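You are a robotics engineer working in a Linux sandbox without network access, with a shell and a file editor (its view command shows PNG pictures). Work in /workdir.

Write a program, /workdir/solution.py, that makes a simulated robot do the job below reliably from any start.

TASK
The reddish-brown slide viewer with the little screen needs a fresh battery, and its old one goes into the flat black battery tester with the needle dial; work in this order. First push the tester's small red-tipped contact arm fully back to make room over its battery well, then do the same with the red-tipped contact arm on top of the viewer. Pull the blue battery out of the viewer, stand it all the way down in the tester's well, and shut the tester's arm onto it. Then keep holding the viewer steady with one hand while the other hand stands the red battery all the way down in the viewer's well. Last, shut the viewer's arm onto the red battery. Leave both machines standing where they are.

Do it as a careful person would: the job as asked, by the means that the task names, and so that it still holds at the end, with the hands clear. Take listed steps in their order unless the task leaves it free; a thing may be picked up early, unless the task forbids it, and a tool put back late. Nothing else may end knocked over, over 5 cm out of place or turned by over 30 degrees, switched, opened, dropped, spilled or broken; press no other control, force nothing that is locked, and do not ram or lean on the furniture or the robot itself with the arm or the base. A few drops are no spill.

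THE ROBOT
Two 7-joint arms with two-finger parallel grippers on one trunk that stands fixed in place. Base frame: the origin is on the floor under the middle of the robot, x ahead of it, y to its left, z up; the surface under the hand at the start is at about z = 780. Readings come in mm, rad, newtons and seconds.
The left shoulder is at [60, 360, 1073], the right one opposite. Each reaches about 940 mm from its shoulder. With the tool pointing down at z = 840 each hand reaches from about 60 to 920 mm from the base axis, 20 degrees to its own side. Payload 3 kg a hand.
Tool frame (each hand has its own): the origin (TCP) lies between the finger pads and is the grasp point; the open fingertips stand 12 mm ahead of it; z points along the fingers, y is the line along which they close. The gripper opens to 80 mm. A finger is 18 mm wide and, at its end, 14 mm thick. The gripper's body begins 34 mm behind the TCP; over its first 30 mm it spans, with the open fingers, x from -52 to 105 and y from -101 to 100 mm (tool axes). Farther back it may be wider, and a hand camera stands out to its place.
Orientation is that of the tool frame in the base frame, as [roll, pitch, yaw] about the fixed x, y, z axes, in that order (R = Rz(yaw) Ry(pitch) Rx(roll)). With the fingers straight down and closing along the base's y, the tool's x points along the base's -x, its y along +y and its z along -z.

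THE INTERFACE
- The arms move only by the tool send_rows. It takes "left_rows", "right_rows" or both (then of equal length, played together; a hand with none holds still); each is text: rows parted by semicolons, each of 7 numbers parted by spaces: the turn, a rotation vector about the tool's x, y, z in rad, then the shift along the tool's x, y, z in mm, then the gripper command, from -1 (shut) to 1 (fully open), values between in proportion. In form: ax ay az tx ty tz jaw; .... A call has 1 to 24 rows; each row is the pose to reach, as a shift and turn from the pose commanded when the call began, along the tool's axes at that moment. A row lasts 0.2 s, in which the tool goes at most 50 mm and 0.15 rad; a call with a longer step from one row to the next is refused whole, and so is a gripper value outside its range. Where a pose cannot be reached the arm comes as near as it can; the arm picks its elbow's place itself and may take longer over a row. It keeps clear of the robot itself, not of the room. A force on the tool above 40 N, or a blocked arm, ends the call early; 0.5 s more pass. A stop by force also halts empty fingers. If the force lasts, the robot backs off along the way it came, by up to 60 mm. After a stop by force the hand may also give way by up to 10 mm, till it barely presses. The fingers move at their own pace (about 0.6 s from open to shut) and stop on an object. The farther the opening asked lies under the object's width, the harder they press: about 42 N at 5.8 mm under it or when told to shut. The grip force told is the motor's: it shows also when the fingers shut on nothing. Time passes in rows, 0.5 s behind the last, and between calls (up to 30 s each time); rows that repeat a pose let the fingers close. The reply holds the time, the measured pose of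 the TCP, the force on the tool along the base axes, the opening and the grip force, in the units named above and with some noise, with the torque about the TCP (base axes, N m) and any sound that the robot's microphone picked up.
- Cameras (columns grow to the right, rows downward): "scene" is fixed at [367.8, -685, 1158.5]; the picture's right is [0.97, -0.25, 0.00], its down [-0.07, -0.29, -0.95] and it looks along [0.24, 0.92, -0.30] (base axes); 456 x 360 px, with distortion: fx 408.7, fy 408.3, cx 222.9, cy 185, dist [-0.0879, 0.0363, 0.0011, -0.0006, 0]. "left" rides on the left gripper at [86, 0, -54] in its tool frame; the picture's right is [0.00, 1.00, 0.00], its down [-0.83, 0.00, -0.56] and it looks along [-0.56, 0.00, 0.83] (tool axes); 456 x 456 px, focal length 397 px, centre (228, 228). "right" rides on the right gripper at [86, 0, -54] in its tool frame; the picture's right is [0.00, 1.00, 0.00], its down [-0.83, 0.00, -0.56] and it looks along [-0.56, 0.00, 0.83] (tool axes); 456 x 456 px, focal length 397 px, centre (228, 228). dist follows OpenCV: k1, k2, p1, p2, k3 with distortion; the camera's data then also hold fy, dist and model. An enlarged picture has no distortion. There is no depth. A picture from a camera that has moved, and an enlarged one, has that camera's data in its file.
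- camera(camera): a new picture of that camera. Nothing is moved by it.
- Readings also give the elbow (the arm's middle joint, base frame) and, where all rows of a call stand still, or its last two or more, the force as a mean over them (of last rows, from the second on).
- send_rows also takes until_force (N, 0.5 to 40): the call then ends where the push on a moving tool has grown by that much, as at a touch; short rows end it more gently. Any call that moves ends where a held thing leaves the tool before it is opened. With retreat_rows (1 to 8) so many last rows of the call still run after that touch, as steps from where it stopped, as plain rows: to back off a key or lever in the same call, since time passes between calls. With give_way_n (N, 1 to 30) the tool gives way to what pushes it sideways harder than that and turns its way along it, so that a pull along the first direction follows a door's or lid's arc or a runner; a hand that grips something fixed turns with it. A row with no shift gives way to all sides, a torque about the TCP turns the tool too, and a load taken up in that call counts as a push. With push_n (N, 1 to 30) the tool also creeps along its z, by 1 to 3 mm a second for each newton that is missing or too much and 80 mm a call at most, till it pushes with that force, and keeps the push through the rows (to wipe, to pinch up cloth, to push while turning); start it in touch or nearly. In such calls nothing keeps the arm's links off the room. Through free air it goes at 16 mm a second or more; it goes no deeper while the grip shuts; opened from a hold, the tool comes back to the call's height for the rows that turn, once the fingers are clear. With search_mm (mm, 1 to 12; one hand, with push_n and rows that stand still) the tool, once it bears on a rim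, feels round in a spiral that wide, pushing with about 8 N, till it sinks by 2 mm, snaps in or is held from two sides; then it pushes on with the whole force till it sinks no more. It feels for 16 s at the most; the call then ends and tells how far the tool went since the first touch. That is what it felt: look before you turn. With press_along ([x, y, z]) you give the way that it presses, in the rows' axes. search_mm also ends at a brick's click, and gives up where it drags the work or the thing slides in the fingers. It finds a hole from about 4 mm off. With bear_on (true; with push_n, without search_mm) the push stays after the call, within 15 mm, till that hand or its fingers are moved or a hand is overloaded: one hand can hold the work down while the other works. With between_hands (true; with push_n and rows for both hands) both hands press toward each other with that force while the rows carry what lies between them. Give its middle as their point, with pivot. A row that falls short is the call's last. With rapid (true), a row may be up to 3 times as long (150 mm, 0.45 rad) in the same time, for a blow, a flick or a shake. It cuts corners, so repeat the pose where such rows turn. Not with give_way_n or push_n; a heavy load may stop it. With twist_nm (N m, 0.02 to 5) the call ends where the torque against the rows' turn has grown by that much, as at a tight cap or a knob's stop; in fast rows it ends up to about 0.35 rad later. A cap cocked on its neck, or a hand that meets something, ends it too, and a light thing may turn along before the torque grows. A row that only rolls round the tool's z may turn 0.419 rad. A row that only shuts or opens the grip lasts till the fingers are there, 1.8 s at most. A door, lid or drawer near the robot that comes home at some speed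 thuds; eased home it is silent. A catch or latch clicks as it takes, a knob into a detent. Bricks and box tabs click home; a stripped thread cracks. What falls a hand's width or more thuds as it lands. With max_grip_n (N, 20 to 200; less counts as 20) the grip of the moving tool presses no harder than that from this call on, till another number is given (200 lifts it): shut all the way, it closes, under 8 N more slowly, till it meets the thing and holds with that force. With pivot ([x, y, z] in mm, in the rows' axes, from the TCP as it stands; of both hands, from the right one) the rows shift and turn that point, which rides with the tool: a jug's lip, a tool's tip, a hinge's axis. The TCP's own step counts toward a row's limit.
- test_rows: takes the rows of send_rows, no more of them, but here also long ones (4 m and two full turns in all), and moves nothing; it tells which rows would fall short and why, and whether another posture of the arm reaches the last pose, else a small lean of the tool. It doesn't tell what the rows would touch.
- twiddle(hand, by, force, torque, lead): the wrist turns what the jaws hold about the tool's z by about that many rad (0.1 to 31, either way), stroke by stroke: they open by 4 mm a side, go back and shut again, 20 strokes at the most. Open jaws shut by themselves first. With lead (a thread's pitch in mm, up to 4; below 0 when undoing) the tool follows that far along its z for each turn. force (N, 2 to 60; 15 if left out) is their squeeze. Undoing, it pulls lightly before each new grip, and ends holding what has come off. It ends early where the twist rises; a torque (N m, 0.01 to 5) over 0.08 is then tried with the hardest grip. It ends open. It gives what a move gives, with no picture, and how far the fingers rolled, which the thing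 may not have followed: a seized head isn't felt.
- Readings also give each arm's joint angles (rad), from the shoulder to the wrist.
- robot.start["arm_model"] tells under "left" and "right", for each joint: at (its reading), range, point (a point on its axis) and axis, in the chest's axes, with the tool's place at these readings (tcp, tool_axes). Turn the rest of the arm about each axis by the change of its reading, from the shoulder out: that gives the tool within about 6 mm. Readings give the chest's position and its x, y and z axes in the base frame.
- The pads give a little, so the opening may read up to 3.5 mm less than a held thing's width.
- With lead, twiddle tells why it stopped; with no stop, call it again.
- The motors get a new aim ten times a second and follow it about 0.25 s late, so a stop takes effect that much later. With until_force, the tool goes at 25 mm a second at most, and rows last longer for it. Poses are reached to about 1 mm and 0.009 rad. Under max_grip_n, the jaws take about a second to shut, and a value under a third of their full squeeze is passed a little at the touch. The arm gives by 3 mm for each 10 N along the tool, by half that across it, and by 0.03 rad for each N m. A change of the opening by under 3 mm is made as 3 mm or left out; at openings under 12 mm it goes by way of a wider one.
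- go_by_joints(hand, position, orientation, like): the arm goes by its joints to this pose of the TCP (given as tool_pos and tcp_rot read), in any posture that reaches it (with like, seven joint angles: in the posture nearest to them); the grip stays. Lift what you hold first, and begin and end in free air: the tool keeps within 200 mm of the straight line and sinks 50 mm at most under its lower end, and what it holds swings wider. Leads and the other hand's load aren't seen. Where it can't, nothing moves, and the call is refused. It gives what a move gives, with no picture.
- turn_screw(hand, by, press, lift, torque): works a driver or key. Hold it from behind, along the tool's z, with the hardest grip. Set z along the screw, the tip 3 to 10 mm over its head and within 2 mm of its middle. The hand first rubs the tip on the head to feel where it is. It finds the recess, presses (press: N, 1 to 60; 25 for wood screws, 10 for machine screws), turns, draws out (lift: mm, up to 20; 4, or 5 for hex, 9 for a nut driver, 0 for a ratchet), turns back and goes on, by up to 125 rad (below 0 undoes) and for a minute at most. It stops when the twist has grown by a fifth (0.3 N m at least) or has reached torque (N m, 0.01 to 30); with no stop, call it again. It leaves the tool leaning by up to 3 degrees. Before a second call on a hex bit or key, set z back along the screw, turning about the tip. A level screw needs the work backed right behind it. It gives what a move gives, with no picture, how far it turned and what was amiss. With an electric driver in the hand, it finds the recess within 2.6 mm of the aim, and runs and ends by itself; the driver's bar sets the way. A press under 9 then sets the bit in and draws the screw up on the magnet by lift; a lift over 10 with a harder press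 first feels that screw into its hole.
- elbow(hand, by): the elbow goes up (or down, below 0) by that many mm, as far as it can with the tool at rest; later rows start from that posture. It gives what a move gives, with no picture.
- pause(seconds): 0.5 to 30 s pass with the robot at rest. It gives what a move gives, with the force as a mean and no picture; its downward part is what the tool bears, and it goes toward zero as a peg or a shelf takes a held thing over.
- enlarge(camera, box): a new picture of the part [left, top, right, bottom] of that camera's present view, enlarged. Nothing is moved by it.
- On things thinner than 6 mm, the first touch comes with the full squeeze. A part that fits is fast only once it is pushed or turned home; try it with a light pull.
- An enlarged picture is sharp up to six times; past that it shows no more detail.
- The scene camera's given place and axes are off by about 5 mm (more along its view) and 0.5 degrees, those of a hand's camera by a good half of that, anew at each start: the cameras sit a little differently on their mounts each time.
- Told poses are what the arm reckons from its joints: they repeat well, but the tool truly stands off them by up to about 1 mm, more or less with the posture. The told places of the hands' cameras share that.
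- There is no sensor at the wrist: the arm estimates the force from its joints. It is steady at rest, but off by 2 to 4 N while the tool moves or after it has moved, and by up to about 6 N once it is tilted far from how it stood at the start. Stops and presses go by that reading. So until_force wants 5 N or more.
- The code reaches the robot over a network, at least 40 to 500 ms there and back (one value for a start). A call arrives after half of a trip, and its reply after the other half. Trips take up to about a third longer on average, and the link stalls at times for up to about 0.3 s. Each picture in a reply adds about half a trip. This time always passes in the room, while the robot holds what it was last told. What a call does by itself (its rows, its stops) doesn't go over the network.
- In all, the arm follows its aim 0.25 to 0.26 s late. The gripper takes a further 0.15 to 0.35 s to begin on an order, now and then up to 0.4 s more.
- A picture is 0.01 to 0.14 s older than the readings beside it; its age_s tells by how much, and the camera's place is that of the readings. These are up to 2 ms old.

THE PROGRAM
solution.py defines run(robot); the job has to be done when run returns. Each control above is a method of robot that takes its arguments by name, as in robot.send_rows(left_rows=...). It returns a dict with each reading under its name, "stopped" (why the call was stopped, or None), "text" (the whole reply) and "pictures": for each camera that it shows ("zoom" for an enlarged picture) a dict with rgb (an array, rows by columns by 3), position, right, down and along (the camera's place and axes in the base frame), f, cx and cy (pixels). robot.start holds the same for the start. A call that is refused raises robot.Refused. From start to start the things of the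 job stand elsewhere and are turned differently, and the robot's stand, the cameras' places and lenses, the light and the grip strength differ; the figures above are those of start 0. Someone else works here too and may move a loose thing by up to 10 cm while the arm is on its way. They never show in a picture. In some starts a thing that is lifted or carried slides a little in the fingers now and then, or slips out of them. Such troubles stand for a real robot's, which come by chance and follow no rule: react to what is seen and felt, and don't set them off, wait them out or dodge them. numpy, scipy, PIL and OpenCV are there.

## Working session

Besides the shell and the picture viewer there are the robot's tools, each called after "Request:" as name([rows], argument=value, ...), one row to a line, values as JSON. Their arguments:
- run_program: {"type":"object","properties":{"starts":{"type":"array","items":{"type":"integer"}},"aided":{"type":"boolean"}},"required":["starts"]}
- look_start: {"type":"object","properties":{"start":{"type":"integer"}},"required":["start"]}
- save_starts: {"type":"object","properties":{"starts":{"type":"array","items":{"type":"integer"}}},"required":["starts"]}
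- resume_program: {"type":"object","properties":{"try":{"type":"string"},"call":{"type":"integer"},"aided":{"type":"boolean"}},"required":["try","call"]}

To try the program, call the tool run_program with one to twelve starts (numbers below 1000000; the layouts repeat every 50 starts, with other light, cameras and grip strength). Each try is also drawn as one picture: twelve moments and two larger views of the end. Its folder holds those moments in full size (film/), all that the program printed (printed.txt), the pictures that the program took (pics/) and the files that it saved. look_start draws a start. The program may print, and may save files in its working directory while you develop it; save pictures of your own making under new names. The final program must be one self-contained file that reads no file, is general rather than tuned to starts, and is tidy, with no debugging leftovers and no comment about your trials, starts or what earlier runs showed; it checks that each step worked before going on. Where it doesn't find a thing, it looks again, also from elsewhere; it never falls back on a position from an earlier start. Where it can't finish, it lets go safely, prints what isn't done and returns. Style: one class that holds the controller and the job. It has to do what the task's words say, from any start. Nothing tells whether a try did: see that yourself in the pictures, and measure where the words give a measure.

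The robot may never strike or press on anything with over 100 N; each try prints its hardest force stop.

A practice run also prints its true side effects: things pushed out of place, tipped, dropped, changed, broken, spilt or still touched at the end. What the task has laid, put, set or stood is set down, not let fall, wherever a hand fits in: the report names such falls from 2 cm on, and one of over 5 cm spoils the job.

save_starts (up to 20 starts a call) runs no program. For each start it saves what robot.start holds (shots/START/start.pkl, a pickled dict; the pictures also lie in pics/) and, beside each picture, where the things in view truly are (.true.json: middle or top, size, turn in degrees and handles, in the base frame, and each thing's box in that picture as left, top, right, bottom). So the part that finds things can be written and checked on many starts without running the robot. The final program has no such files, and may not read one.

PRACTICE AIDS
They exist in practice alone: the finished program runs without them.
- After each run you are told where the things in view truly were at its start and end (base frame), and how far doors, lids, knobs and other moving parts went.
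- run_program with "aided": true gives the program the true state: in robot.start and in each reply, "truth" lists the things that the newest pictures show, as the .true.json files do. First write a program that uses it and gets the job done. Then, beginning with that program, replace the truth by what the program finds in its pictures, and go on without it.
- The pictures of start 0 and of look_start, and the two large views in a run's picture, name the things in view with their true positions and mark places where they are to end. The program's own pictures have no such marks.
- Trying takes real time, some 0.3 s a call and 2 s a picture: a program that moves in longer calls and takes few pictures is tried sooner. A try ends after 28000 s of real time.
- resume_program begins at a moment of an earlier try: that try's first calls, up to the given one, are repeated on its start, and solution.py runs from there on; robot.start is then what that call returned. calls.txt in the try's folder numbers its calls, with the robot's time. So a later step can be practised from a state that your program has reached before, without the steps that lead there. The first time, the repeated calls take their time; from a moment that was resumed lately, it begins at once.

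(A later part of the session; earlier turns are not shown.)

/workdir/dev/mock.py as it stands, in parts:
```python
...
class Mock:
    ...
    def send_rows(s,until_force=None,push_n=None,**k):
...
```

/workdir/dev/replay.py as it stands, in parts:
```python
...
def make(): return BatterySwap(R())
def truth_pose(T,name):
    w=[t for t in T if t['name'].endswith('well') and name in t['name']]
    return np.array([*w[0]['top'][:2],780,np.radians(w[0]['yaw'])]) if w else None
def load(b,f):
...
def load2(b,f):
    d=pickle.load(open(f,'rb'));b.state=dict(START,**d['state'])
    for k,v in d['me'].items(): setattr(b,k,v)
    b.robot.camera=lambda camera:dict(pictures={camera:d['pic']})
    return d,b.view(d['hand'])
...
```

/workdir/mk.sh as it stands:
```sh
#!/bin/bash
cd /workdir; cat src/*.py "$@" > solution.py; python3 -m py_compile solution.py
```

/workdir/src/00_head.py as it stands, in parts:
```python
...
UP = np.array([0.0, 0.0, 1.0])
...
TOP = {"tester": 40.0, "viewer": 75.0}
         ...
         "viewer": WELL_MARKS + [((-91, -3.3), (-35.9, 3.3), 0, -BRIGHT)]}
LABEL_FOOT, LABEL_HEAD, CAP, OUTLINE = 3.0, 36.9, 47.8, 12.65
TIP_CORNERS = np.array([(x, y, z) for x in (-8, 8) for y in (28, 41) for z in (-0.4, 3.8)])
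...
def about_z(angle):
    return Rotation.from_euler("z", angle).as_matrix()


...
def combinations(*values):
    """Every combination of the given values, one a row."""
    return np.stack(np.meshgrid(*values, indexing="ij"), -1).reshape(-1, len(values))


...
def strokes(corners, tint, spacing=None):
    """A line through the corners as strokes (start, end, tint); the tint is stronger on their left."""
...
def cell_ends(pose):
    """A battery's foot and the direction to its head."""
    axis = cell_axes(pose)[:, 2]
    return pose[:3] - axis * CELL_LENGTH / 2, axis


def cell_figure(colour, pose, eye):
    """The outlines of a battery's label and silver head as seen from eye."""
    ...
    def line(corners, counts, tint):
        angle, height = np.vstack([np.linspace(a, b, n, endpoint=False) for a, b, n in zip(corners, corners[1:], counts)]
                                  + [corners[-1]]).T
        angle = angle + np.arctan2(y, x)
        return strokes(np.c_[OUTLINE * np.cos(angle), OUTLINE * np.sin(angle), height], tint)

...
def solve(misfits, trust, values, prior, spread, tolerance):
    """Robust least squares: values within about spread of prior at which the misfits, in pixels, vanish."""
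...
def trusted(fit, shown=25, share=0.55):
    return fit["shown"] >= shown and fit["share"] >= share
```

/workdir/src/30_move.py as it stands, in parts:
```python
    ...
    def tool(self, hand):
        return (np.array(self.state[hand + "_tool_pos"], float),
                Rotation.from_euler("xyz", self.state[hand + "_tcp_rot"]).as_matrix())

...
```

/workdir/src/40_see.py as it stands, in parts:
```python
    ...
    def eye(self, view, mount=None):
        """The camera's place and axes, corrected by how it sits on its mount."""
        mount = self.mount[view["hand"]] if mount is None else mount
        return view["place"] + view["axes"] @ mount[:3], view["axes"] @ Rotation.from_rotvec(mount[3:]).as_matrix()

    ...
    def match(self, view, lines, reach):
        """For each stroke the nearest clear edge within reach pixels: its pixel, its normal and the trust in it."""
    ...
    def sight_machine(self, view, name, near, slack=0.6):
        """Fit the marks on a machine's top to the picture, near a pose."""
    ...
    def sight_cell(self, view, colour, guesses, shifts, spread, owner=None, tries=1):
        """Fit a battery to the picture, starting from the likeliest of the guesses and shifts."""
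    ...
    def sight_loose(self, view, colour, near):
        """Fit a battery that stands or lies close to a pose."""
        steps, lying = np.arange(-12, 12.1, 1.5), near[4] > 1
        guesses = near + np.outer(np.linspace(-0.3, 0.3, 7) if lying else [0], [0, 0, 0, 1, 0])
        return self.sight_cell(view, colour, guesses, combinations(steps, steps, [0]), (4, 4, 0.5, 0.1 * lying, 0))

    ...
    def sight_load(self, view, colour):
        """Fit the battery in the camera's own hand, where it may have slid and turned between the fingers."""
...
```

```bash
cd /workdir/dev && cat > t_rel.py <<'E'
from replay import *
import collections
b=make();MO=pickle.load(open('/tmp/mounts.pkl','rb'));np.set_printoptions(precision=1,suppress=True,sign=' ');ST=collections.defaultdict(list)
def ld(f,run):
    d,v=load2(b,f);b.mount=MO[run];return d,v
def kept(v,col,spread,shifts=True):
    tcp,turn=b.tool(v['hand']);foot,axis=np.array(b.carried[v['hand']])@turn.T;ahead=np.cross(turn[:,1],UP)
    g=np.r_[tcp+foot+axis*25,np.arctan2(ahead[1],ahead[0]),np.arctan2(axis@ahead,axis[2])];st=np.arange(-2,2.1,1)
    return b.sight_cell(v,col,[g],combinations(st,st,st if spread[2]>.5 else [0])@[ahead,UP,turn[:,1]][::1] if spread[2]>.5 else combinations(st,st,[0]),spread),g
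for run in MO:
    F=sorted(glob.glob(run+'/*.pkl'))
    for i,f in enumerate(F):
        if 'lower' not in f or 'lower' in F[i-1] or 'lower' not in F[i+1]: continue
        d,v=ld(f,run);name='viewer' if b.loaded['tester'] else 'tester';col='red' if name=='viewer' else 'blue';h=v['hand']
        d2,v2=ld(F[i+1],run);W=truth_pose(d2['truth'],name)
        if W is None or b.tool(h)[0][2]>780+TOP[name]+70: continue
        A=about_z(W[3]);ml=b.sight_machine(v2,name,b.machine[name]);mf=b.sight_machine(v2,name,b.machine[name],4)
        d,v=ld(f,run);W0=truth_pose(d['truth'],name)
        if W0 is None: W0=W
        B=min([t for t in d['truth'] if t['name']=='battery'],key=lambda t:np.linalg.norm(t['centre']-b.tool(h)[0]))
        if np.linalg.norm(B['centre']-b.tool(h)[0])>40 or B['tilt']>1: continue
        mh=b.sight_machine(v,name,b.machine[name]);k,g=kept(v,col,(1,1,1,0,.001));kz,_=kept(v,col,(1,1,.05,0,.001));kf,_=kept(v,col,(3,3,3,0,.001))
        M={'Mh':(mh['pose']-W0)[:3]@A,'Ml':(ml['pose']-W)[:3]@A,'Mf':(mf['pose']-W)[:3]@A};L={n:(p[:3]-B['centre'])@A for n,p in(('P',g),('K',k['pose']),('Kz',kz['pose']),('Kf',kf['pose']))}
        cam=(b.eye(v)[0]-b.tool(h)[0])@A;side='+' if cam[1]>0 else '-'
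        print(run[-5:],name[0],side,'%.2f'%np.arccos(-b.tool(h)[1][2,2]),*[f'{n}{x}' for n,x in{**M,**L}.items()],'%.0f %.2f'%(ml['shown'],ml['share']),'%.2f'%k['share'])
        for n,x in{**M,**L}.items(): ST[side,n].append(x)
        for n,x in M.items():
            for m,y in L.items(): ST[side,m+'-'+n].append(y-x)
np.set_printoptions(precision=2)
for k in sorted(ST): print(*k,len(ST[k]),np.mean(ST[k],0),np.std(ST[k],0))
E
OMP_NUM_THREADS=1 python3 t_rel.py
```

```text
tart0 t - 0.60 Mh[-0.3  0.4  0.1] Ml[ 0.2  0.8 -0.3] Mf[ 0.2  0.9 -0.4] P[-0.8  1.1  0.9] K[ 0.2  0.8 -0.5] Kz[-0.9 -2.4  0.9] Kf[ 0.2  0.4 -0.4] 111 0.73 0.73
tart0 v + 0.45 Mh[-0.6  0.1 -0.1] Ml[-0.5  0.6  0. ] Mf[-0.5  0.6  0.1] P[-1.1  0.7 -0.9] K[-0.9  0.7 -1.1] Kz[-1.   0.8 -0.9] Kf[-0.9  0.7 -1. ] 85 0.62 0.68
tart1 t + 0.15 Mh[-0.4 -0.1  0. ] Ml[-0.1 -0.1 -0.3] Mf[-0.1 -0.1 -0.5] P[ 1.   0.5 -0.6] K[ 0.5  1.3 -1. ] Kz[ 0.6  1.7 -0.7] Kf[ 0.5  1.4 -0.9] 100 0.87 0.90
tart1 v + 0.15 Mh[ 0.1  0.4 -0.4] Ml[ 0.1  0.4 -0.2] Mf[ 0.1  0.3 -0.4] P[ 0.2  1.7 -1. ] K[ 0.1  1.6 -0.4] Kz[ 0.1  1.2 -1. ] Kf[ 0.1  1.6 -0.4] 56 0.85 0.83
art10 t + 0.30 Mh[-1.2  1.3  0.2] Ml[-1.4  1.5 -0.4] Mf[-1.4  1.4 -0.5] P[-0.5 -1.3  0.3] K[-0.5  1.5 -0.3] Kz[-0.4  2.   0.3] Kf[-0.4  1.9  0.1] 110 0.76 0.61
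art10 v + 0.45 Mh[-0.2 -1.  -0.3] Ml[-0.3 -1.  -0.2] Mf[-0.3 -1.5 -1.5] P[-0.4 -0.2 -0.3] K[-0.6 -1.1 -1.8] Kz[-0.9 -0.6 -0.3] Kf[-0.6 -1.1 -1.6] 84 0.58 0.61
tart2 t + 0.15 Mh[-0.2 -0.9 -0.8] Ml[-0.5 -0.5 -0.7] Mf[-0.6 -0.6 -1. ] P[-0.7  0.3 -0.2] K[-0.6 -0.  -0.6] Kz[-0.5  0.4 -0.2] Kf[-0.6  0.1 -0.5] 100 0.91 0.82
rt112 t + 0.60 Mh[ 0.9  1.8  0.2] Ml[ 1.2  1.7 -0.2] Mf[ 1.2  1.7 -0.4] P[ 1.3  2.3 -0.2] K[ 1.6  3.2 -1.4] Kz[ 1.3  3.6 -0.2] Kf[ 1.7  3.4 -1. ] 132 0.68 0.41
rt112 v - 0.45 Mh[-0.7  0.1 -0.5] Ml[-0.9 -0.2 -0.8] Mf[-1.2  0.6 -1.4] P[ 0.  -0.6 -1.7] K[ 0.  -0.2 -1.9] Kz[ 0.2 -0.6 -1.7] Kf[ 0.1 -0.4 -1.8] 104 0.80 0.64
art55 t - 0.60 Mh[ 0.5 -0.2 -0.7] Ml[ 0.9  0.2 -0.9] Mf[ 1.   0.6 -1.1] P[ 0.2  1.8 -0.9] K[ 0.9  0.7 -2.1] Kz[ 0.1 -1.9 -1. ] Kf[ 0.7  0.2 -2. ] 112 0.73 0.64
art68 t - 0.71 Mh[-0.8  0.4 -0.1] Ml[-0.8  0.8 -0.3] Mf[-0.8  0.8 -0.3] P[-0.5 -1.2 -2. ] K[-0.5 -0.4 -1.2] Kz[-0.3  2.  -2. ] Kf[-0.5 -0.5 -1.2] 106 0.93 0.75
art68 v + 0.60 Mh[-0.9  1.7  0.1] Ml[-0.9  1.8 -0. ] Mf[-0.9  1.8 -0.1] P[-0.9  1.8 -0.5] K[-0.9  1.5 -1.8] Kz[-0.9  1.8 -0.5] Kf[-0.9  1.5 -1.9] 85 0.55 0.62
art68 v + 0.60 Mh[-1.   2.7 -0.1] Ml[-0.7  1.8  0.2] Mf[-0.6  1.9  0.6] P[-0.5  1.9 -1.8] K[-0.2  2.5  0.8] Kz[-0.1  1.9 -1.8] Kf[-0.3  2.5  1. ] 86 0.53 0.61
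art69 t + 0.03 Mh[ 0.5 -0.3 -0.4] Ml[ 0.4 -0.3 -0.3] Mf[ 0.4 -0.3 -0.5] P[-0.  -0.1 -0.6] K[-0.4  1.5 -0.9] Kz[-0.5  1.8 -0.6] Kf[-0.4  1.6 -0.8] 98 0.97 0.89
art69 v + 0.03 Mh[-0.3  0.4 -0.2] Ml[-0.3  0.8 -0.2] Mf[-0.4  0.7 -0.4] P[ 0.4  1.3 -0.2] K[ 0.2  0.9 -0.5] Kz[ 0.2  1.2 -0.2] Kf[ 0.2  1.1 -0.4] 56 0.93 0.89
art70 t + 0.15 Mh[-0.3  0.2 -0. ] Ml[-0.5  0.5 -0.4] Mf[-0.5  0.4 -0.5] P[-0.4  0.8  0. ] K[-0.3  1.6 -0. ] Kz[-0.3  1.6  0. ] Kf[-0.3  1.7  0.1] 97 0.89 0.87
art70 v + 0.03 Mh[-0.2 -0.1 -0.1] Ml[ 0.1  0.5 -0.2] Mf[ 0.1  0.4 -0.4] P[ 0.1  0.9  2.4] K[-0.   1.4  0.1] Kz[ 0.1  3.   2.4] Kf[-0.1  1.3 -0.1] 60 0.79 0.80
art72 t + 0.30 Mh[ 1.1  0.5 -0.4] Ml[ 0.8  0.6 -0.5] Mf[ 0.7  0.6 -0.7] P[ 0.7  0.9  5.7] K[ 1.3  2.1  0.3] Kz[ 1.9  3.6  5.7] Kf[ 1.2  1.6 -0.5] 124 0.77 0.57
art74 t + 0.03 Mh[ 0.   0.  -0.2] Ml[ 0.   0.2 -0.6] Mf[-0.   0.1 -0.8] P[ 0.1  0.7  0.7] K[ 0.7  1.6 -0.6] Kz[ 0.7  3.2  0.6] Kf[ 0.7  1.7 -0.5] 90 0.95 0.88
art74 v + 0.03 Mh[ 0.2  0.4 -0.2] Ml[ 0.3  0.6 -0.5] Mf[ 0.2  0.3 -1. ] P[ 0.3  1.4 -1.4] K[-0.   0.3 -2.5] Kz[ 0.1  1.3 -1.4] Kf[ 0.   0.7 -2.1] 62 0.81 0.65
art77 t + 0.15 Mh[ 0.7  0.3 -0.4] Ml[ 0.7  0.4 -0.6] Mf[ 0.6  0.3 -0.8] P[-0.6 -0.9  0. ] K[ 0.1  1.6 -0.9] Kz[ 0.3  2.5 -0. ] Kf[ 0.2  1.9 -0.7] 100 0.89 0.73
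art78 t + 0.03 Mh[-1.  -0.9 -0. ] Ml[-0.7 -1.1 -0.3] Mf[-0.8 -1.1 -0.4] P[-0.2 -0.7 -0.1] K[-0.3  0.4 -0.8] Kz[-0.3  1.2 -0.1] Kf[-0.3  0.6 -0.6] 93 0.97 0.90
art78 v - 0.60 Mh[-0.2  1.8 -0.9] Ml[-0.2  2.  -1.1] Mf[-0.4  2.6 -1.4] P[ 1.1 -0.5 -2. ] K[ 0.8 -0.2 -1.3] Kz[ 0.   1.2 -2. ] Kf[ 0.8 -0.2 -1.3] 102 0.75 0.57
art85 t + 0.04 Mh[ 0.5 -1.  -0. ] Ml[ 0.5 -0.9 -0.3] Mf[ 0.5 -1.  -0.4] P[ 0.1  0.  -0.2] K[ 0.2  0.7 -0.9] Kz[ 0.2  1.5 -0.2] Kf[ 0.2  0.9 -0.7] 90 0.97 0.93
art85 v + 0.03 Mh[ 0.1 -0.3 -0.2] Ml[ 0.1 -0.5 -0.2] Mf[ 0.1 -0.6 -0.3] P[ 0.3  1.9 -0.4] K[-0.1  0.3 -1.4] Kz[-0.1  1.1 -0.4] Kf[-0.1  0.4 -1.2] 57 0.88 0.79
art87 t - 0.30 Mh[ 0.1  0.7  0.1] Ml[ 0.3  1.6 -0.4] Mf[ 0.3  1.7 -0.5] P[-0.1  0.6 -0.8] K[ 0.2 -0.2 -0.5] Kz[ 0.1  0.3 -0.8] Kf[ 0.2 -0.6 -0.3] 135 0.93 0.56
art87 v - 0.45 Mh[-1.  -1.3 -0.6] Ml[-1.2 -1.4 -1.2] Mf[-1.3 -1.  -1.5] P[ 0.  -1.1 -1.5] K[-1.  -2.  -1.8] Kz[-0.9 -2.5 -1.5] Kf[-0.9 -2.  -1.8] 95 0.88 0.78
art89 t + 0.30 Mh[-0.  -0.   0.3] Ml[-0.  -0.2 -0.4] Mf[-0.  -0.3 -0.5] P[-0.6  0.9 -0.5] K[-0.3  1.2 -1.3] Kz[-0.2  1.8 -0.5] Kf[-0.3  1.5 -1. ] 116 0.77 0.65
art89 v - 0.30 Mh[ 0.6  1.  -0.4] Ml[ 0.5  0.9 -0.6] Mf[ 0.5  1.1 -0.7] P[ 0.2 -0.1 -1.1] K[ 0.1  1.1 -1.6] Kz[ 0.   0.4 -1.2] Kf[ 0.1  1.  -1.5] 86 0.86 0.78
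+ K 21 [-0.03  1.19 -0.82] [ 0.62  0.91  0.74]
+ K-Mf 21 [ 0.07  0.96 -0.33] [ 0.45  0.63  0.68]
+ K-Mh 21 [ 0.07  0.94 -0.67] [ 0.51  0.66  0.8 ]
+ K-Ml 21 [ 0.05  0.87 -0.52] [ 0.45  0.67  0.75]
+ Kf 21 [-0.03  1.29 -0.7 ] [ 0.62  0.88  0.69]
+ Kf-Mf 21 [ 0.08  1.06 -0.21] [ 0.45  0.62  0.63]
+ Kf-Mh 21 [ 0.07  1.04 -0.55] [ 0.51  0.64  0.73]
+ Kf-Ml 21 [ 0.06  0.97 -0.4 ] [ 0.45  0.66  0.69]
+ Kz 21 [ 0.01  1.75  0.01] [ 0.68  1.    1.5 ]
+ Kz-Mf 21 [ 0.11  1.52  0.5 ] [ 0.52  0.94  1.65]
+ Kz-Mh 21 [ 0.11  1.51  0.16] [ 0.55  1.    1.56]
+ Kz-Ml 21 [ 0.09  1.43  0.31] [ 0.51  0.94  1.58]
+ Mf 21 [-0.1   0.23 -0.48] [ 0.6   0.92  0.42]
+ Mh 21 [-0.1   0.25 -0.15] [ 0.61  0.94  0.25]
+ Ml 21 [-0.08  0.32 -0.3 ] [ 0.6   0.87  0.22]
+ P 21 [-0.05  0.7   0.02] [ 0.61  0.97  1.5 ]
+ P-Mf 21 [ 0.05  0.47  0.5 ] [ 0.53  1.01  1.65]
+ P-Mh 21 [ 0.04  0.46  0.16] [ 0.6   0.98  1.56]
+ P-Ml 21 [ 0.03  0.38  0.31] [ 0.53  0.97  1.59]
- K 8 [ 0.09 -0.03 -1.36] [ 0.56  0.9   0.58]
- K-Mf 8 [ 0.3  -0.93 -0.46] [ 0.56  0.95  0.41]
- K-Mh 8 [ 0.32 -0.39 -0.97] [ 0.42  0.85  0.37]
- K-Ml 8 [ 0.24 -0.62 -0.67] [ 0.46  0.94  0.44]
- Kf 8 [ 0.08 -0.26 -1.29] [ 0.53  0.82  0.61]
- Kf-Mf 8 [ 0.29 -1.16 -0.39] [ 0.6   0.87  0.43]
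- Kf-Mh 8 [ 0.3  -0.62 -0.9 ] [ 0.43  0.72  0.38]
- Kf-Ml 8 [ 0.23 -0.85 -0.6 ] [ 0.5   0.86  0.46]
- Kz 8 [-0.21 -0.44 -1.16] [ 0.42  1.58  0.88]
- Kz-Mf 8 [ 0.01 -1.34 -0.25] [ 0.78  1.22  0.77]
- Kz-Mh 8 [ 0.02 -0.8  -0.76] [ 0.51  1.17  0.73]
- Kz-Ml 8 [-0.06 -1.03 -0.46] [ 0.69  1.21  0.8 ]
- Mf 8 [-0.21  0.9  -0.9 ] [ 0.79  0.96  0.46]
- Mh 8 [-0.22  0.36 -0.39] [ 0.57  0.84  0.34]
- Ml 8 [-0.15  0.59 -0.69] [ 0.72  1.    0.32]
- P 8 [ 0.02  0.   -1.15] [ 0.54  1.02  0.88]
- P-Mf 8 [ 0.23 -0.9  -0.24] [ 0.95  1.26  0.78]
- P-Mh 8 [ 0.25 -0.36 -0.75] [ 0.67  1.29  0.73]
- P-Ml 8 [ 0.17 -0.59 -0.45] [ 0.85  1.24  0.8 ]
```

```bash
cd /workdir/dev && cat > t_fig.py <<'E'
from replay import *
b=make();MO=pickle.load(open('/tmp/mounts.pkl','rb'));D=[]
for run in MO:
    F=sorted(glob.glob(run+'/*.pkl'))
    for i,f in enumerate(F):
        if not re.search('lower|pick|set_down',f): continue
        d,v=load2(b,f);b.mount=MO[run];name='viewer' if b.loaded['tester'] else 'tester';col='red' if name=='viewer' else 'blue';h=v['hand']
        T=[t for t in d['truth'] if t['name']=='battery']
        if not T: continue
        B=min(T,key=lambda t:np.linalg.norm(t['centre']-b.tool(h)[0]))
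        if B['tilt']>1 or np.linalg.norm(B['centre']-b.tool(h)[0])>130: continue
        if 'pick' in f:
            fit=b.sight_loose(v,col,b.loose[col]);prior=np.array(B['centre']);sd=[1.1,1.1,.5];kind='pick'
        elif 'lower' in f:
            W=truth_pose(d['truth'],name)
            if W is None or b.tool(h)[0][2]<780+TOP[name]+70 or np.linalg.norm(B['centre']-b.tool(h)[0])>40: continue
            m=b.sight_machine(v,name,b.machine[name]);fit=b.sight_load(v,col);prior=B['centre']+(m['pose']-W)[:3];sd=[.55,.55,.5];kind='load'
        else: continue
        if not trusted(fit,40,.5) or abs(fit['pose'][4])>.03: continue
        eye,ax=b.eye(v);fig=cell_figure(col,fit['pose'],eye);m=fit['mask'];tg,lf,tr,_=b.match(v,fig[m],3)
        foot=cell_ends(fit['pose'])[0];D.append(dict(idx=np.flatnonzero(m),tg=tg,lf=lf,tr=tr,p=fit['pose'],eye=eye,ax=ax,f=v['f'],mid=v['middle'],prior=prior,sd=np.array(sd),kind=kind,col=col,rel=fig[:,:2].mean(1)-foot,file=f))
pickle.dump(D,open('/tmp/fig.pkl','wb'));print(len(D))
E
cat > t_fig2.py <<'E'
from replay import *
D=pickle.load(open('/tmp/fig.pkl','rb'));np.set_printoptions(precision=2,suppress=True)
grp=np.repeat([0,1,2,1,3,4,3],[14,10,14,10,3,14,3]);names=['foot z','side r','head z','headside r','cap z','arc r','cap r']
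def mis(d,p,g):
    i=d['idx'];rel=d['rel'][i].copy();k=grp[i];rad=rel*[1,1,0]/np.hypot(*rel[:,:2].T)[:,None]
    rel[:,2]+=np.array([g[0],0,g[2],0,g[4]])[k];rel+=rad*np.array([g[5],g[1],g[5],g[3],g[6]])[k][:,None]
    L=(p-25*UP+rel-d['eye'])@d['ax'];return ((d['mid']+d['f']*L[:,:2]/L[:,2:]-d['tg'])*d['lf']).sum(1)
for sel in(lambda d:True,lambda d:d['col']=='red',lambda d:d['col']=='blue',lambda d:d['kind']=='load'):
  E=[d for d in D if sel(d)];g=np.zeros(7);P=[d['p'][:3].copy() for d in E]
  for it in range(8):
    H=np.eye(7)*.5;r=-.5*g;keep=[]
    for d,p in zip(E,P):
        m=mis(d,p,g);w=.5*d['tr']/(1+(m/1.2)**2)**2
        Jp=np.stack([(mis(d,p+1e-4*e,g)-m)*1e4 for e in np.eye(3)],1);Jg=np.stack([(mis(d,p,g+1e-4*e)-m)*1e4 for e in np.eye(7)],1)
        A=Jp.T@(w[:,None]*Jp)+np.diag(d['sd']**-2.);a=-Jp.T@(w*m)-(p-d['prior'])/d['sd']**2;B=Jp.T@(w[:,None]*Jg)
        H+=Jg.T@(w[:,None]*Jg)-B.T@np.linalg.solve(A,B);r+=-Jg.T@(w*m)-B.T@np.linalg.solve(A,a);keep.append((A,a,B))
    dg=np.linalg.solve(H,r);g+=dg
    for p,(A,a,B) in zip(P,keep): p+=np.linalg.solve(A,a-B@dg)
  print(len(E),dict(zip(names,g.round(2).tolist())),np.sqrt(np.diag(np.linalg.inv(H))))
  for kind in('load','pick'):
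    e=[];tr=[]
    for d,p in zip(E,P):
        if d['kind']==kind:
            u=(d['eye']-p)*[1,1,0];u/=np.linalg.norm(u);e.append([(p-d['prior'])@u,(p-d['prior'])@np.cross(UP,u),(p-d['prior'])[2]])
            m=mis(d,p,g);tr.append([np.mean(d['tr'][grp[d['idx']]==k]*(abs(m[grp[d['idx']]==k])<1.3)) if (grp[d['idx']]==k).any() else np.nan for k in range(5)])
    if e: print('  ',kind,len(e),np.mean(e,0),np.std(e,0),'good',np.nanmean(tr,0))
E
export OMP_NUM_THREADS=1; python3 t_fig.py; python3 t_fig2.py
```

```text
103
103 {'foot z': -1.46, 'side r': 0.16, 'head z': -1.32, 'headside r': 0.34, 'cap z': -0.53, 'arc r': 0.16, 'cap r': -0.44} [0.1  0.02 0.08 0.04 0.08 0.03 0.04]
   load 42 [0.04 0.12 0.03] [0.44 0.44 0.3 ] good [0.85 0.71 0.87 0.26 0.66]
   pick 61 [ 0.01 -0.32 -0.03] [0.6  1.   0.19] good [0.97 0.73 0.9  0.44 0.85]
76 {'foot z': -1.47, 'side r': 0.14, 'head z': -1.34, 'headside r': 0.35, 'cap z': -0.53, 'arc r': 0.15, 'cap r': -0.44} [0.13 0.02 0.1  0.04 0.09 0.03 0.04]
   load 18 [-0.08  0.04  0.06] [0.48 0.37 0.23] good [0.79 0.67 0.91 0.27 0.35]
   pick 58 [ 0.09 -0.35 -0.03] [0.55 1.02 0.19] good [0.98 0.74 0.92 0.45 0.84]
27 {'foot z': -1.35, 'side r': 0.21, 'head z': -1.22, 'headside r': 0.1, 'cap z': -0.5, 'arc r': 0.23, 'cap r': -0.45} [0.17 0.03 0.13 0.13 0.14 0.06 0.1 ]
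   load 24 [ 0.12  0.17 -0.03] [0.37 0.48 0.34] good [0.87 0.73 0.83 0.25 0.93]
   pick 3 [-1.11  0.25  0.11] [0.11 0.18 0.07] good [0.92 0.54 0.63 0.23 1.  ]
42 {'foot z': -1.45, 'side r': 0.18, 'head z': -1.26, 'headside r': 0.1, 'cap z': -0.49, 'arc r': 0.14, 'cap r': -0.41} [0.14 0.02 0.11 0.08 0.12 0.05 0.09]
   load 42 [ 0.05  0.12 -0.01] [0.45 0.45 0.3 ] good [0.85 0.7  0.87 0.28 0.66]
```

```bash
cd /workdir && python3 - <<'E'
p='src/00_head.py';s=open(p).read()
s=s.replace("LABEL_FOOT, LABEL_HEAD, CAP, OUTLINE = 3.0, 36.9, 47.8, 12.65","LABEL_FOOT, LABEL_HEAD, CAP = 1.55, 35.6, 47.3\nLABEL_RADIUS, CAP_RADIUS = 12.8, 12.2")
s=s.replace('''        angle = angle + np.arctan2(y, x)
        return strokes(np.c_[OUTLINE * np.cos(angle), OUTLINE * np.sin(angle), height], tint)''','''        angle, radius = angle + np.arctan2(y, x), np.interp(height, (LABEL_HEAD, CAP), (LABEL_RADIUS, CAP_RADIUS))
        return strokes(np.c_[radius * np.cos(angle), radius * np.sin(angle), height], tint)''')
open(p,'w').write(s)
E
./mk.sh; cd dev; OMP_NUM_THREADS=1 python3 t_rel.py | grep -v "Kz-\|Mf \|P-M" | cut -c1-60,82-200 | tail -52; cd ..; cat > solution.py <<'E'
import numpy as np
from scipy.spatial.transform import Rotation as R
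def run(robot):
    S=[robot.start];np.set_printoptions(precision=2,suppress=True)
    def tool(): return np.array(S[0]['right_tool_pos']),R.from_euler('xyz',S[0]['right_tcp_rot']).as_matrix()
    aim=[tool()[0]];T=tool()[1];rng=np.random.default_rng(0)
    def go(p,step,linger=0):
        n=int(np.ceil(np.linalg.norm(p-aim[0])/step)) or 1;d=(p-aim[0])@T
        S[0]=robot.send_rows(right_rows=';'.join('0 0 0 %.3f %.3f %.3f -1'%tuple(d*min(k/n,1)) for k in range(1,n+1+linger)));aim[0]=p
    def err(p):
        q,t=tool();return np.r_[(q-p)[:3],((t@T.T)@[0,0,-45])[:2]]
    base=aim[0]+[0,0,45];go(base+[0,0,55],15)
    for i in range(6):
        go(base+[0,0,55]+np.r_[rng.normal(size=2)*(25 if i%2 else 2),0],25);go(base+[0,0,48],5);e0=err(base+[0,0,48])
        go(base+[0,0,6],5);e1=err(base+[0,0,6]);c=np.r_[-(e1[:2]+e1[3:]),0]*(i>1)
        go(base+c+[0,0,4],3);go(base+c,2);e2=err(base);go(base+c-[0,0,4],2);print(e0,e1,'->',e2,'foot',e2[:2]+e2[3:],err(base-[0,0,4]))
E
```

```text
tart0 t - 0.60 Mh[-0.3  0.4  0.1] Ml[ 0.2  0.8 -0.3] Mf[ 0.2.1  0.9] K[ 0.2  1.1  0.9] Kz[ 0.2  1.   0.9] Kf[ 0.2  0.9  0.9] 111 0.73 0.76
tart0 v + 0.45 Mh[-0.6  0.1 -0.1] Ml[-0.5  0.6  0. ] Mf[-0.5.7 -0.9] K[-0.8  0.3 -0.4] Kz[-0.7  0.1 -0.9] Kf[-0.8  0.2 -0.6] 85 0.62 0.74
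tart1 t + 0.15 Mh[-0.4 -0.1  0. ] Ml[-0.1 -0.1 -0.3] Mf[-0.1.5 -0.6] K[ 0.3  0.4 -0.8] Kz[ 0.4  0.5 -0.6] Kf[ 0.4  0.5 -0.7] 100 0.87 0.90
tart1 v + 0.15 Mh[ 0.1  0.4 -0.4] Ml[ 0.1  0.4 -0.2] Mf[ 0.1.7 -1. ] K[ 0.   0.7 -0. ] Kz[-0.   0.1 -1. ] Kf[ 0.   0.7 -0. ] 56 0.85 0.88
art10 t + 0.30 Mh[-1.2  1.3  0.2] Ml[-1.4  1.5 -0.4] Mf[-1.4.3  0.3] K[-0.5  1.1  0.4] Kz[-0.5  1.   0.3] Kf[-0.5  1.2  0.4] 110 0.76 0.64
art10 v + 0.45 Mh[-0.2 -1.  -0.3] Ml[-0.3 -1.  -0.2] Mf[-0.3.2 -0.3] K[-0.5 -1.5 -1.2] Kz[-0.7 -1.2 -0.3] Kf[-0.5 -1.5 -1.2] 84 0.58 0.63
tart2 t + 0.15 Mh[-0.2 -0.9 -0.8] Ml[-0.5 -0.5 -0.7] Mf[-0.6.3 -0.2] K[-0.8 -0.9 -0.4] Kz[-0.7 -0.7 -0.2] Kf[-0.7 -0.8 -0.3] 100 0.91 0.83
rt112 t + 0.60 Mh[ 0.9  1.8  0.2] Ml[ 1.2  1.7 -0.2] Mf[ 1.2.3 -0.2] K[ 1.5  3.2  0.1] Kz[ 1.4  3.1 -0.2] Kf[ 1.5  3.2  0.1] 132 0.68 0.46
rt112 v - 0.45 Mh[-0.7  0.1 -0.5] Ml[-0.9 -0.2 -0.8] Mf[-1.2.6 -1.7] K[-0.2  0.3 -0.7] Kz[-0.9  1.7 -1.7] Kf[-0.1  0.2 -0.6] 104 0.80 0.59
art55 t - 0.60 Mh[ 0.5 -0.2 -0.7] Ml[ 0.9  0.2 -0.9] Mf[ 1. .8 -0.9] K[ 0.7  0.7 -0.7] Kz[ 0.9  1.3 -0.9] Kf[ 0.7  0.7 -0.7] 112 0.73 0.75
art68 t - 0.71 Mh[-0.8  0.4 -0.1] Ml[-0.8  0.8 -0.3] Mf[-0.8.2 -2. ] K[-0.5  0.2  0.1] Kz[-0.5  1.4 -2. ] Kf[-0.5  0.1  0.1] 106 0.93 0.76
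art68 v + 0.60 Mh[-0.9  1.7  0.1] Ml[-0.9  1.8 -0. ] Mf[-0.9.8 -0.5] K[-0.8  1.8  1.4] Kz[-0.7  1.4 -0.5] Kf[-0.8  1.9  1.9] 85 0.55 0.62
art68 v + 0.60 Mh[-1.   2.7 -0.1] Ml[-0.7  1.8  0.2] Mf[-0.6.9 -1.8] K[-0.1  1.8 -0.5] Kz[ 0.1  1.4 -1.7] Kf[-0.1  1.8 -0.4] 86 0.53 0.60
art69 t + 0.03 Mh[ 0.5 -0.3 -0.4] Ml[ 0.4 -0.3 -0.3] Mf[ 0.4.1 -0.6] K[-0.3  0.4 -0.7] Kz[-0.3  0.5 -0.6] Kf[-0.3  0.5 -0.6] 98 0.97 0.91
art69 v + 0.03 Mh[-0.3  0.4 -0.2] Ml[-0.3  0.8 -0.2] Mf[-0.4.3 -0.2] K[ 0.1 -0.2 -0.3] Kz[ 0.2 -0.1 -0.2] Kf[ 0.2 -0.1 -0.2] 56 0.93 0.90
art70 t + 0.15 Mh[-0.3  0.2 -0. ] Ml[-0.5  0.5 -0.4] Mf[-0.5.8  0. ] K[-0.5  0.7  0.3] Kz[-0.5  0.5  0. ] Kf[-0.5  0.9  0.4] 97 0.89 0.88
art70 v + 0.03 Mh[-0.2 -0.1 -0.1] Ml[ 0.1  0.5 -0.2] Mf[ 0.1.9  2.4] K[-0.2  0.5  0.5] Kz[ 0.1  1.9  2.4] Kf[-0.2  0.4  0.4] 60 0.79 0.79
art72 t + 0.30 Mh[ 1.1  0.5 -0.4] Ml[ 0.8  0.6 -0.5] Mf[ 0.7.9  5.7] K[ 1.1  1.4  0.5] Kz[ 1.7  2.9  5.7] Kf[ 1.   0.9 -0.1] 124 0.77 0.58
art74 t + 0.03 Mh[ 0.   0.  -0.2] Ml[ 0.   0.2 -0.6] Mf[-0. .7  0.7] K[ 0.6  0.6 -0.3] Kz[ 0.7  1.6  0.6] Kf[ 0.6  0.7 -0.2] 90 0.95 0.90
art74 v + 0.03 Mh[ 0.2  0.4 -0.2] Ml[ 0.3  0.6 -0.5] Mf[ 0.2.4 -1.4] K[-0.2 -0.3 -1.6] Kz[-0.1 -0.  -1.4] Kf[-0.1 -0.  -1.4] 62 0.81 0.67
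art77 t + 0.15 Mh[ 0.7  0.3 -0.4] Ml[ 0.7  0.4 -0.6] Mf[ 0.6.9  0. ] K[-0.1  0.9 -0.6] Kz[ 0.   1.4 -0. ] Kf[-0.   1.  -0.4] 100 0.89 0.73
art78 t + 0.03 Mh[-1.  -0.9 -0. ] Ml[-0.7 -1.1 -0.3] Mf[-0.8.7 -0.1] K[-0.4 -0.8 -0.6] Kz[-0.4 -0.3 -0.1] Kf[-0.4 -0.6 -0.4] 93 0.97 0.90
art78 v - 0.60 Mh[-0.2  1.8 -0.9] Ml[-0.2  2.  -1.1] Mf[-0.4.5 -2. ] K[-0.1  1.7 -0.7] Kz[-1.1  3.7 -1.9] Kf[-0.2  1.8 -0.7] 102 0.75 0.79
art85 t + 0.04 Mh[ 0.5 -1.  -0. ] Ml[ 0.5 -0.9 -0.3] Mf[ 0.5.  -0.2] K[ 0.2 -0.3 -0.5] Kz[ 0.2  0.1 -0.2] Kf[ 0.2 -0.2 -0.4] 90 0.97 0.91
art85 v + 0.03 Mh[ 0.1 -0.3 -0.2] Ml[ 0.1 -0.5 -0.2] Mf[ 0.1.9 -0.4] K[-0.2 -0.1 -0.2] Kz[-0.2 -0.3 -0.4] Kf[-0.2 -0.1 -0.2] 57 0.88 0.84
art87 t - 0.30 Mh[ 0.1  0.7  0.1] Ml[ 0.3  1.6 -0.4] Mf[ 0.3.6 -0.8] K[ 0.2  0.9  0.2] Kz[-0.3  3.3 -0.8] Kf[ 0.2  0.9  0.3] 135 0.93 0.64
art87 v - 0.45 Mh[-1.  -1.3 -0.6] Ml[-1.2 -1.4 -1.2] Mf[-1.3.1 -1.5] K[-1.1 -1.5 -0.6] Kz[-1.3 -0.1 -1.5] Kf[-1.1 -1.5 -0.5] 95 0.88 0.87
art89 t + 0.30 Mh[-0.  -0.   0.3] Ml[-0.  -0.2 -0.4] Mf[-0. .9 -0.5] K[-0.4  0.9 -0.3] Kz[-0.4  0.8 -0.5] Kf[-0.4  0.9 -0.3] 116 0.77 0.71
art89 v - 0.30 Mh[ 0.6  1.  -0.4] Ml[ 0.5  0.9 -0.6] Mf[ 0.5.1 -1.1] K[-0.   1.7 -0.5] Kz[ 0.1  2.5 -1.1] Kf[-0.   1.6 -0.4] 86 0.86 0.69
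+ K 21 [-0.09  0.51 -0.25] [ 0.58  1.02  0.63]
+ K-Mh 21 [ 0.01  0.26 -0.1 ] [ 0.51  0.57  0.6 ]
+ K-Ml 21 [-0.01  0.19  0.05] [ 0.45  0.6   0.62]
+ Kf 21 [-0.09  0.55 -0.2 ] [ 0.57  1.    0.65]
+ Kf-Mh 21 [ 0.01  0.3  -0.05] [ 0.51  0.54  0.61]
+ Kf-Ml 21 [-0.    0.23  0.1 ] [ 0.44  0.58  0.64]
+ Kz 21 [-0.04  0.7   0.01] [ 0.64  1.09  1.5 ]
+ Mh 21 [-0.1   0.25 -0.15] [ 0.61  0.94  0.25]
+ Ml 21 [-0.08  0.32 -0.3 ] [ 0.6   0.87  0.22]
+ P 21 [-0.05  0.7   0.02] [ 0.61  0.97  1.5 ]
- K 8 [-0.1   0.63 -0.23] [ 0.5   0.96  0.56]
- K-Mh 8 [ 0.12  0.27  0.16] [ 0.34  0.41  0.29]
- K-Ml 8 [ 0.05  0.04  0.46] [ 0.35  0.52  0.36]
- Kf 8 [-0.11  0.56 -0.21] [ 0.5   0.98  0.56]
- Kf-Mh 8 [ 0.11  0.2   0.19] [ 0.35  0.39  0.28]
- Kf-Ml 8 [ 0.04 -0.03  0.48] [ 0.37  0.49  0.35]
- Kz 8 [-0.38  1.86 -1.13] [ 0.7   1.17  0.88]
- Mh 8 [-0.22  0.36 -0.39] [ 0.57  0.84  0.34]
- Ml 8 [-0.15  0.59 -0.69] [ 0.72  1.    0.32]
- P 8 [ 0.02  0.   -1.15] [ 0.54  1.02  0.88]
```

Request:
resume_program(try="014_start85", call=78)

```text
start 85: the program ran to its end; ended at 230 s after 37 calls; force stops 0; side effects: battery blue is still touched; picture: runs/018_start85/film.png
truly, at the start (base frame, mm): tester contact arm middle [577.0, 190.0, 846.0], turned to -0.0 degrees (shut 0.0, open 100.0); viewer contact arm middle [808.0, -116.0, 877.0], turned to 1.8 degrees (shut 0.0, open 100.0); battery middle [815.0, -114.0, 850.0], turned 111.0 degrees; tester well top [585.0, 190.0, 795.0], turned -90.0 degrees; slide viewer middle [784.0, -82.0, 827.0], turned -69.0 degrees; battery middle [527.0, -101.0, 805.0], turned 90.0 degrees; viewer battery well top [815.0, -114.0, 825.0], turned -69.0 degrees; test key middle [560.0, 252.0, 824.0], slid to -0.0 (shut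 0.0, open 4.0); battery tester middle [580.0, 230.0, 812.0], turned -90.0 degrees; old statement middle [722.0, 210.0, 780.0], turned -92.0 degrees; viewer switch middle [750.0, -136.0, 816.0], turned to 0.0 degrees (shut 0.0, open 60.0); book plate middle [722.0, 385.0, 780.0], turned -88.0 degrees; rechargeable battery middle [800.0, -290.0, 805.0], turned -71.0 degrees; sorting table middle drawer middle [611.0, -150.0, 683.0], slid to 0.0 (shut 0.0, open 288.0); rechargeable battery middle [800.0, -335.0, 805.0], turned -180.0 degrees; seed envelope middle [850.0, 210.0, 780.0], turned -89.0 degrees
truly, at the end (base frame, mm): tester contact arm middle [612.0, 191.0, 873.0], turned to 100.0 degrees (shut 0.0, open 100.0); viewer contact arm middle [841.0, -104.0, 903.0], turned to 100.0 degrees (shut 0.0, open 100.0); battery middle [583.0, 191.0, 886.0], turned 88.0 degrees; tester well top [586.0, 191.0, 795.0], turned -90.0 degrees; slide viewer middle [785.0, -81.0, 827.0], turned -69.0 degrees; battery middle [527.0, -101.0, 805.0], turned 90.0 degrees; test key middle [561.0, 253.0, 824.0], slid to -0.0 (shut 0.0, open 4.0); battery tester middle [581.0, 231.0, 812.0], turned -90.0 degrees; old statement middle [722.0, 210.0, 780.0], turned -92.0 degrees; book plate middle [722.0, 385.0, 780.0], turned -88.0 degrees; sorting table left drawer middle [611.0, 357.0, 683.0], slid to 0.0 (shut 0.0, open 288.0); seed envelope middle [850.0, 210.0, 780.0], turned -89.0 degrees; record card middle [850.0, 385.0, 780.0], turned -90.0 degrees; stamp pad middle [550.0, 600.0, 787.0], turned 90.0 degrees; tare key middle [702.0, 536.0, 805.0], slid to -0.0 (shut 0.0, open 4.0); viewer switch middle [751.0, -136.0, 816.0], turned to 0.0 degrees (shut 0.0, open 60.0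)
truly, parts that move: tester contact arm turns from 0 (shut) to 100 (open) degrees: -0 at the start, -0 to 100 on the way, 100 at the end; viewer contact arm turns from 0 (shut) to 100 (open) degrees: 1.8 at the start, 1.8 to 100 on the way, 100 at the end; test key slides from 0 (shut) to 4 (open) mm: -0 at the start, -0 to -0 on the way, -0 at the end; viewer switch turns from 0 (shut) to 60 (open) degrees: 0 at the start, 0 to 0 on the way, 0 at the end; sorting table middle drawer slides from 0 (shut) to 288 (open) mm: 0 at the start, 0 to 0 on the way, 0 at the end; sorting table left drawer slides from 0 (shut) to 288 (open) mm: 0 at the start, 0 to 0 on the way, 0 at the end; tare key slides from 0 (shut) to 4 (open) mm: -0 at the start, -0 to -0 on the way, -0 at the end
[-0.3  -0.6  -0.2   0.09 -0.01] [-0.5  -0.5  -0.2   0.09 -0.01] -> [-0.3  -0.4   0.1   0.09 -0.01] foot [-0.21 -0.41] [-0.4  -0.3   0.    0.09 -0.01]
[-0.8  -0.8  -0.2   0.09  0.  ] [-0.5  -0.6  -0.3   0.09  0.  ] -> [-0.3  -0.6   0.3   0.09  0.  ] foot [-0.21 -0.6 ] [-0.4  -0.4   0.    0.09  0.  ]
[-0.7  -0.9  -0.2   0.09  0.  ] [-0.5  -0.2  -0.3   0.09  0.  ] -> [ 0.2  -0.9   0.    0.09  0.  ] foot [ 0.29 -0.9 ] [ 0.3  -0.8  -0.5   0.09  0.  ]
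[-0.2  -1.5  -0.1   0.09  0.  ] [-0.9  -0.6  -0.5   0.09  0.  ] -> [ 0.5  -0.3   0.1   0.09  0.  ] foot [ 0.59 -0.3 ] [ 0.5  -0.2  -0.3   0.09  0.  ]
[-0.5  -0.5   0.3   0.09  0.  ] [-0.3  -0.3  -0.2   0.09  0.  ] -> [-0.4  -0.3   0.    0.09  0.  ] foot [-0.31 -0.3 ] [-0.4   0.1   0.3   0.09  0.  ]
[-0.1  -0.4  -0.2   0.09  0.  ] [-0.4  -0.9  -0.6   0.09  0.  ] -> [0.1  0.3  0.   0.09 0.  ] foot [0.19 0.3 ] [ 0.1  -0.2  -0.6   0.09  0.  ]
```

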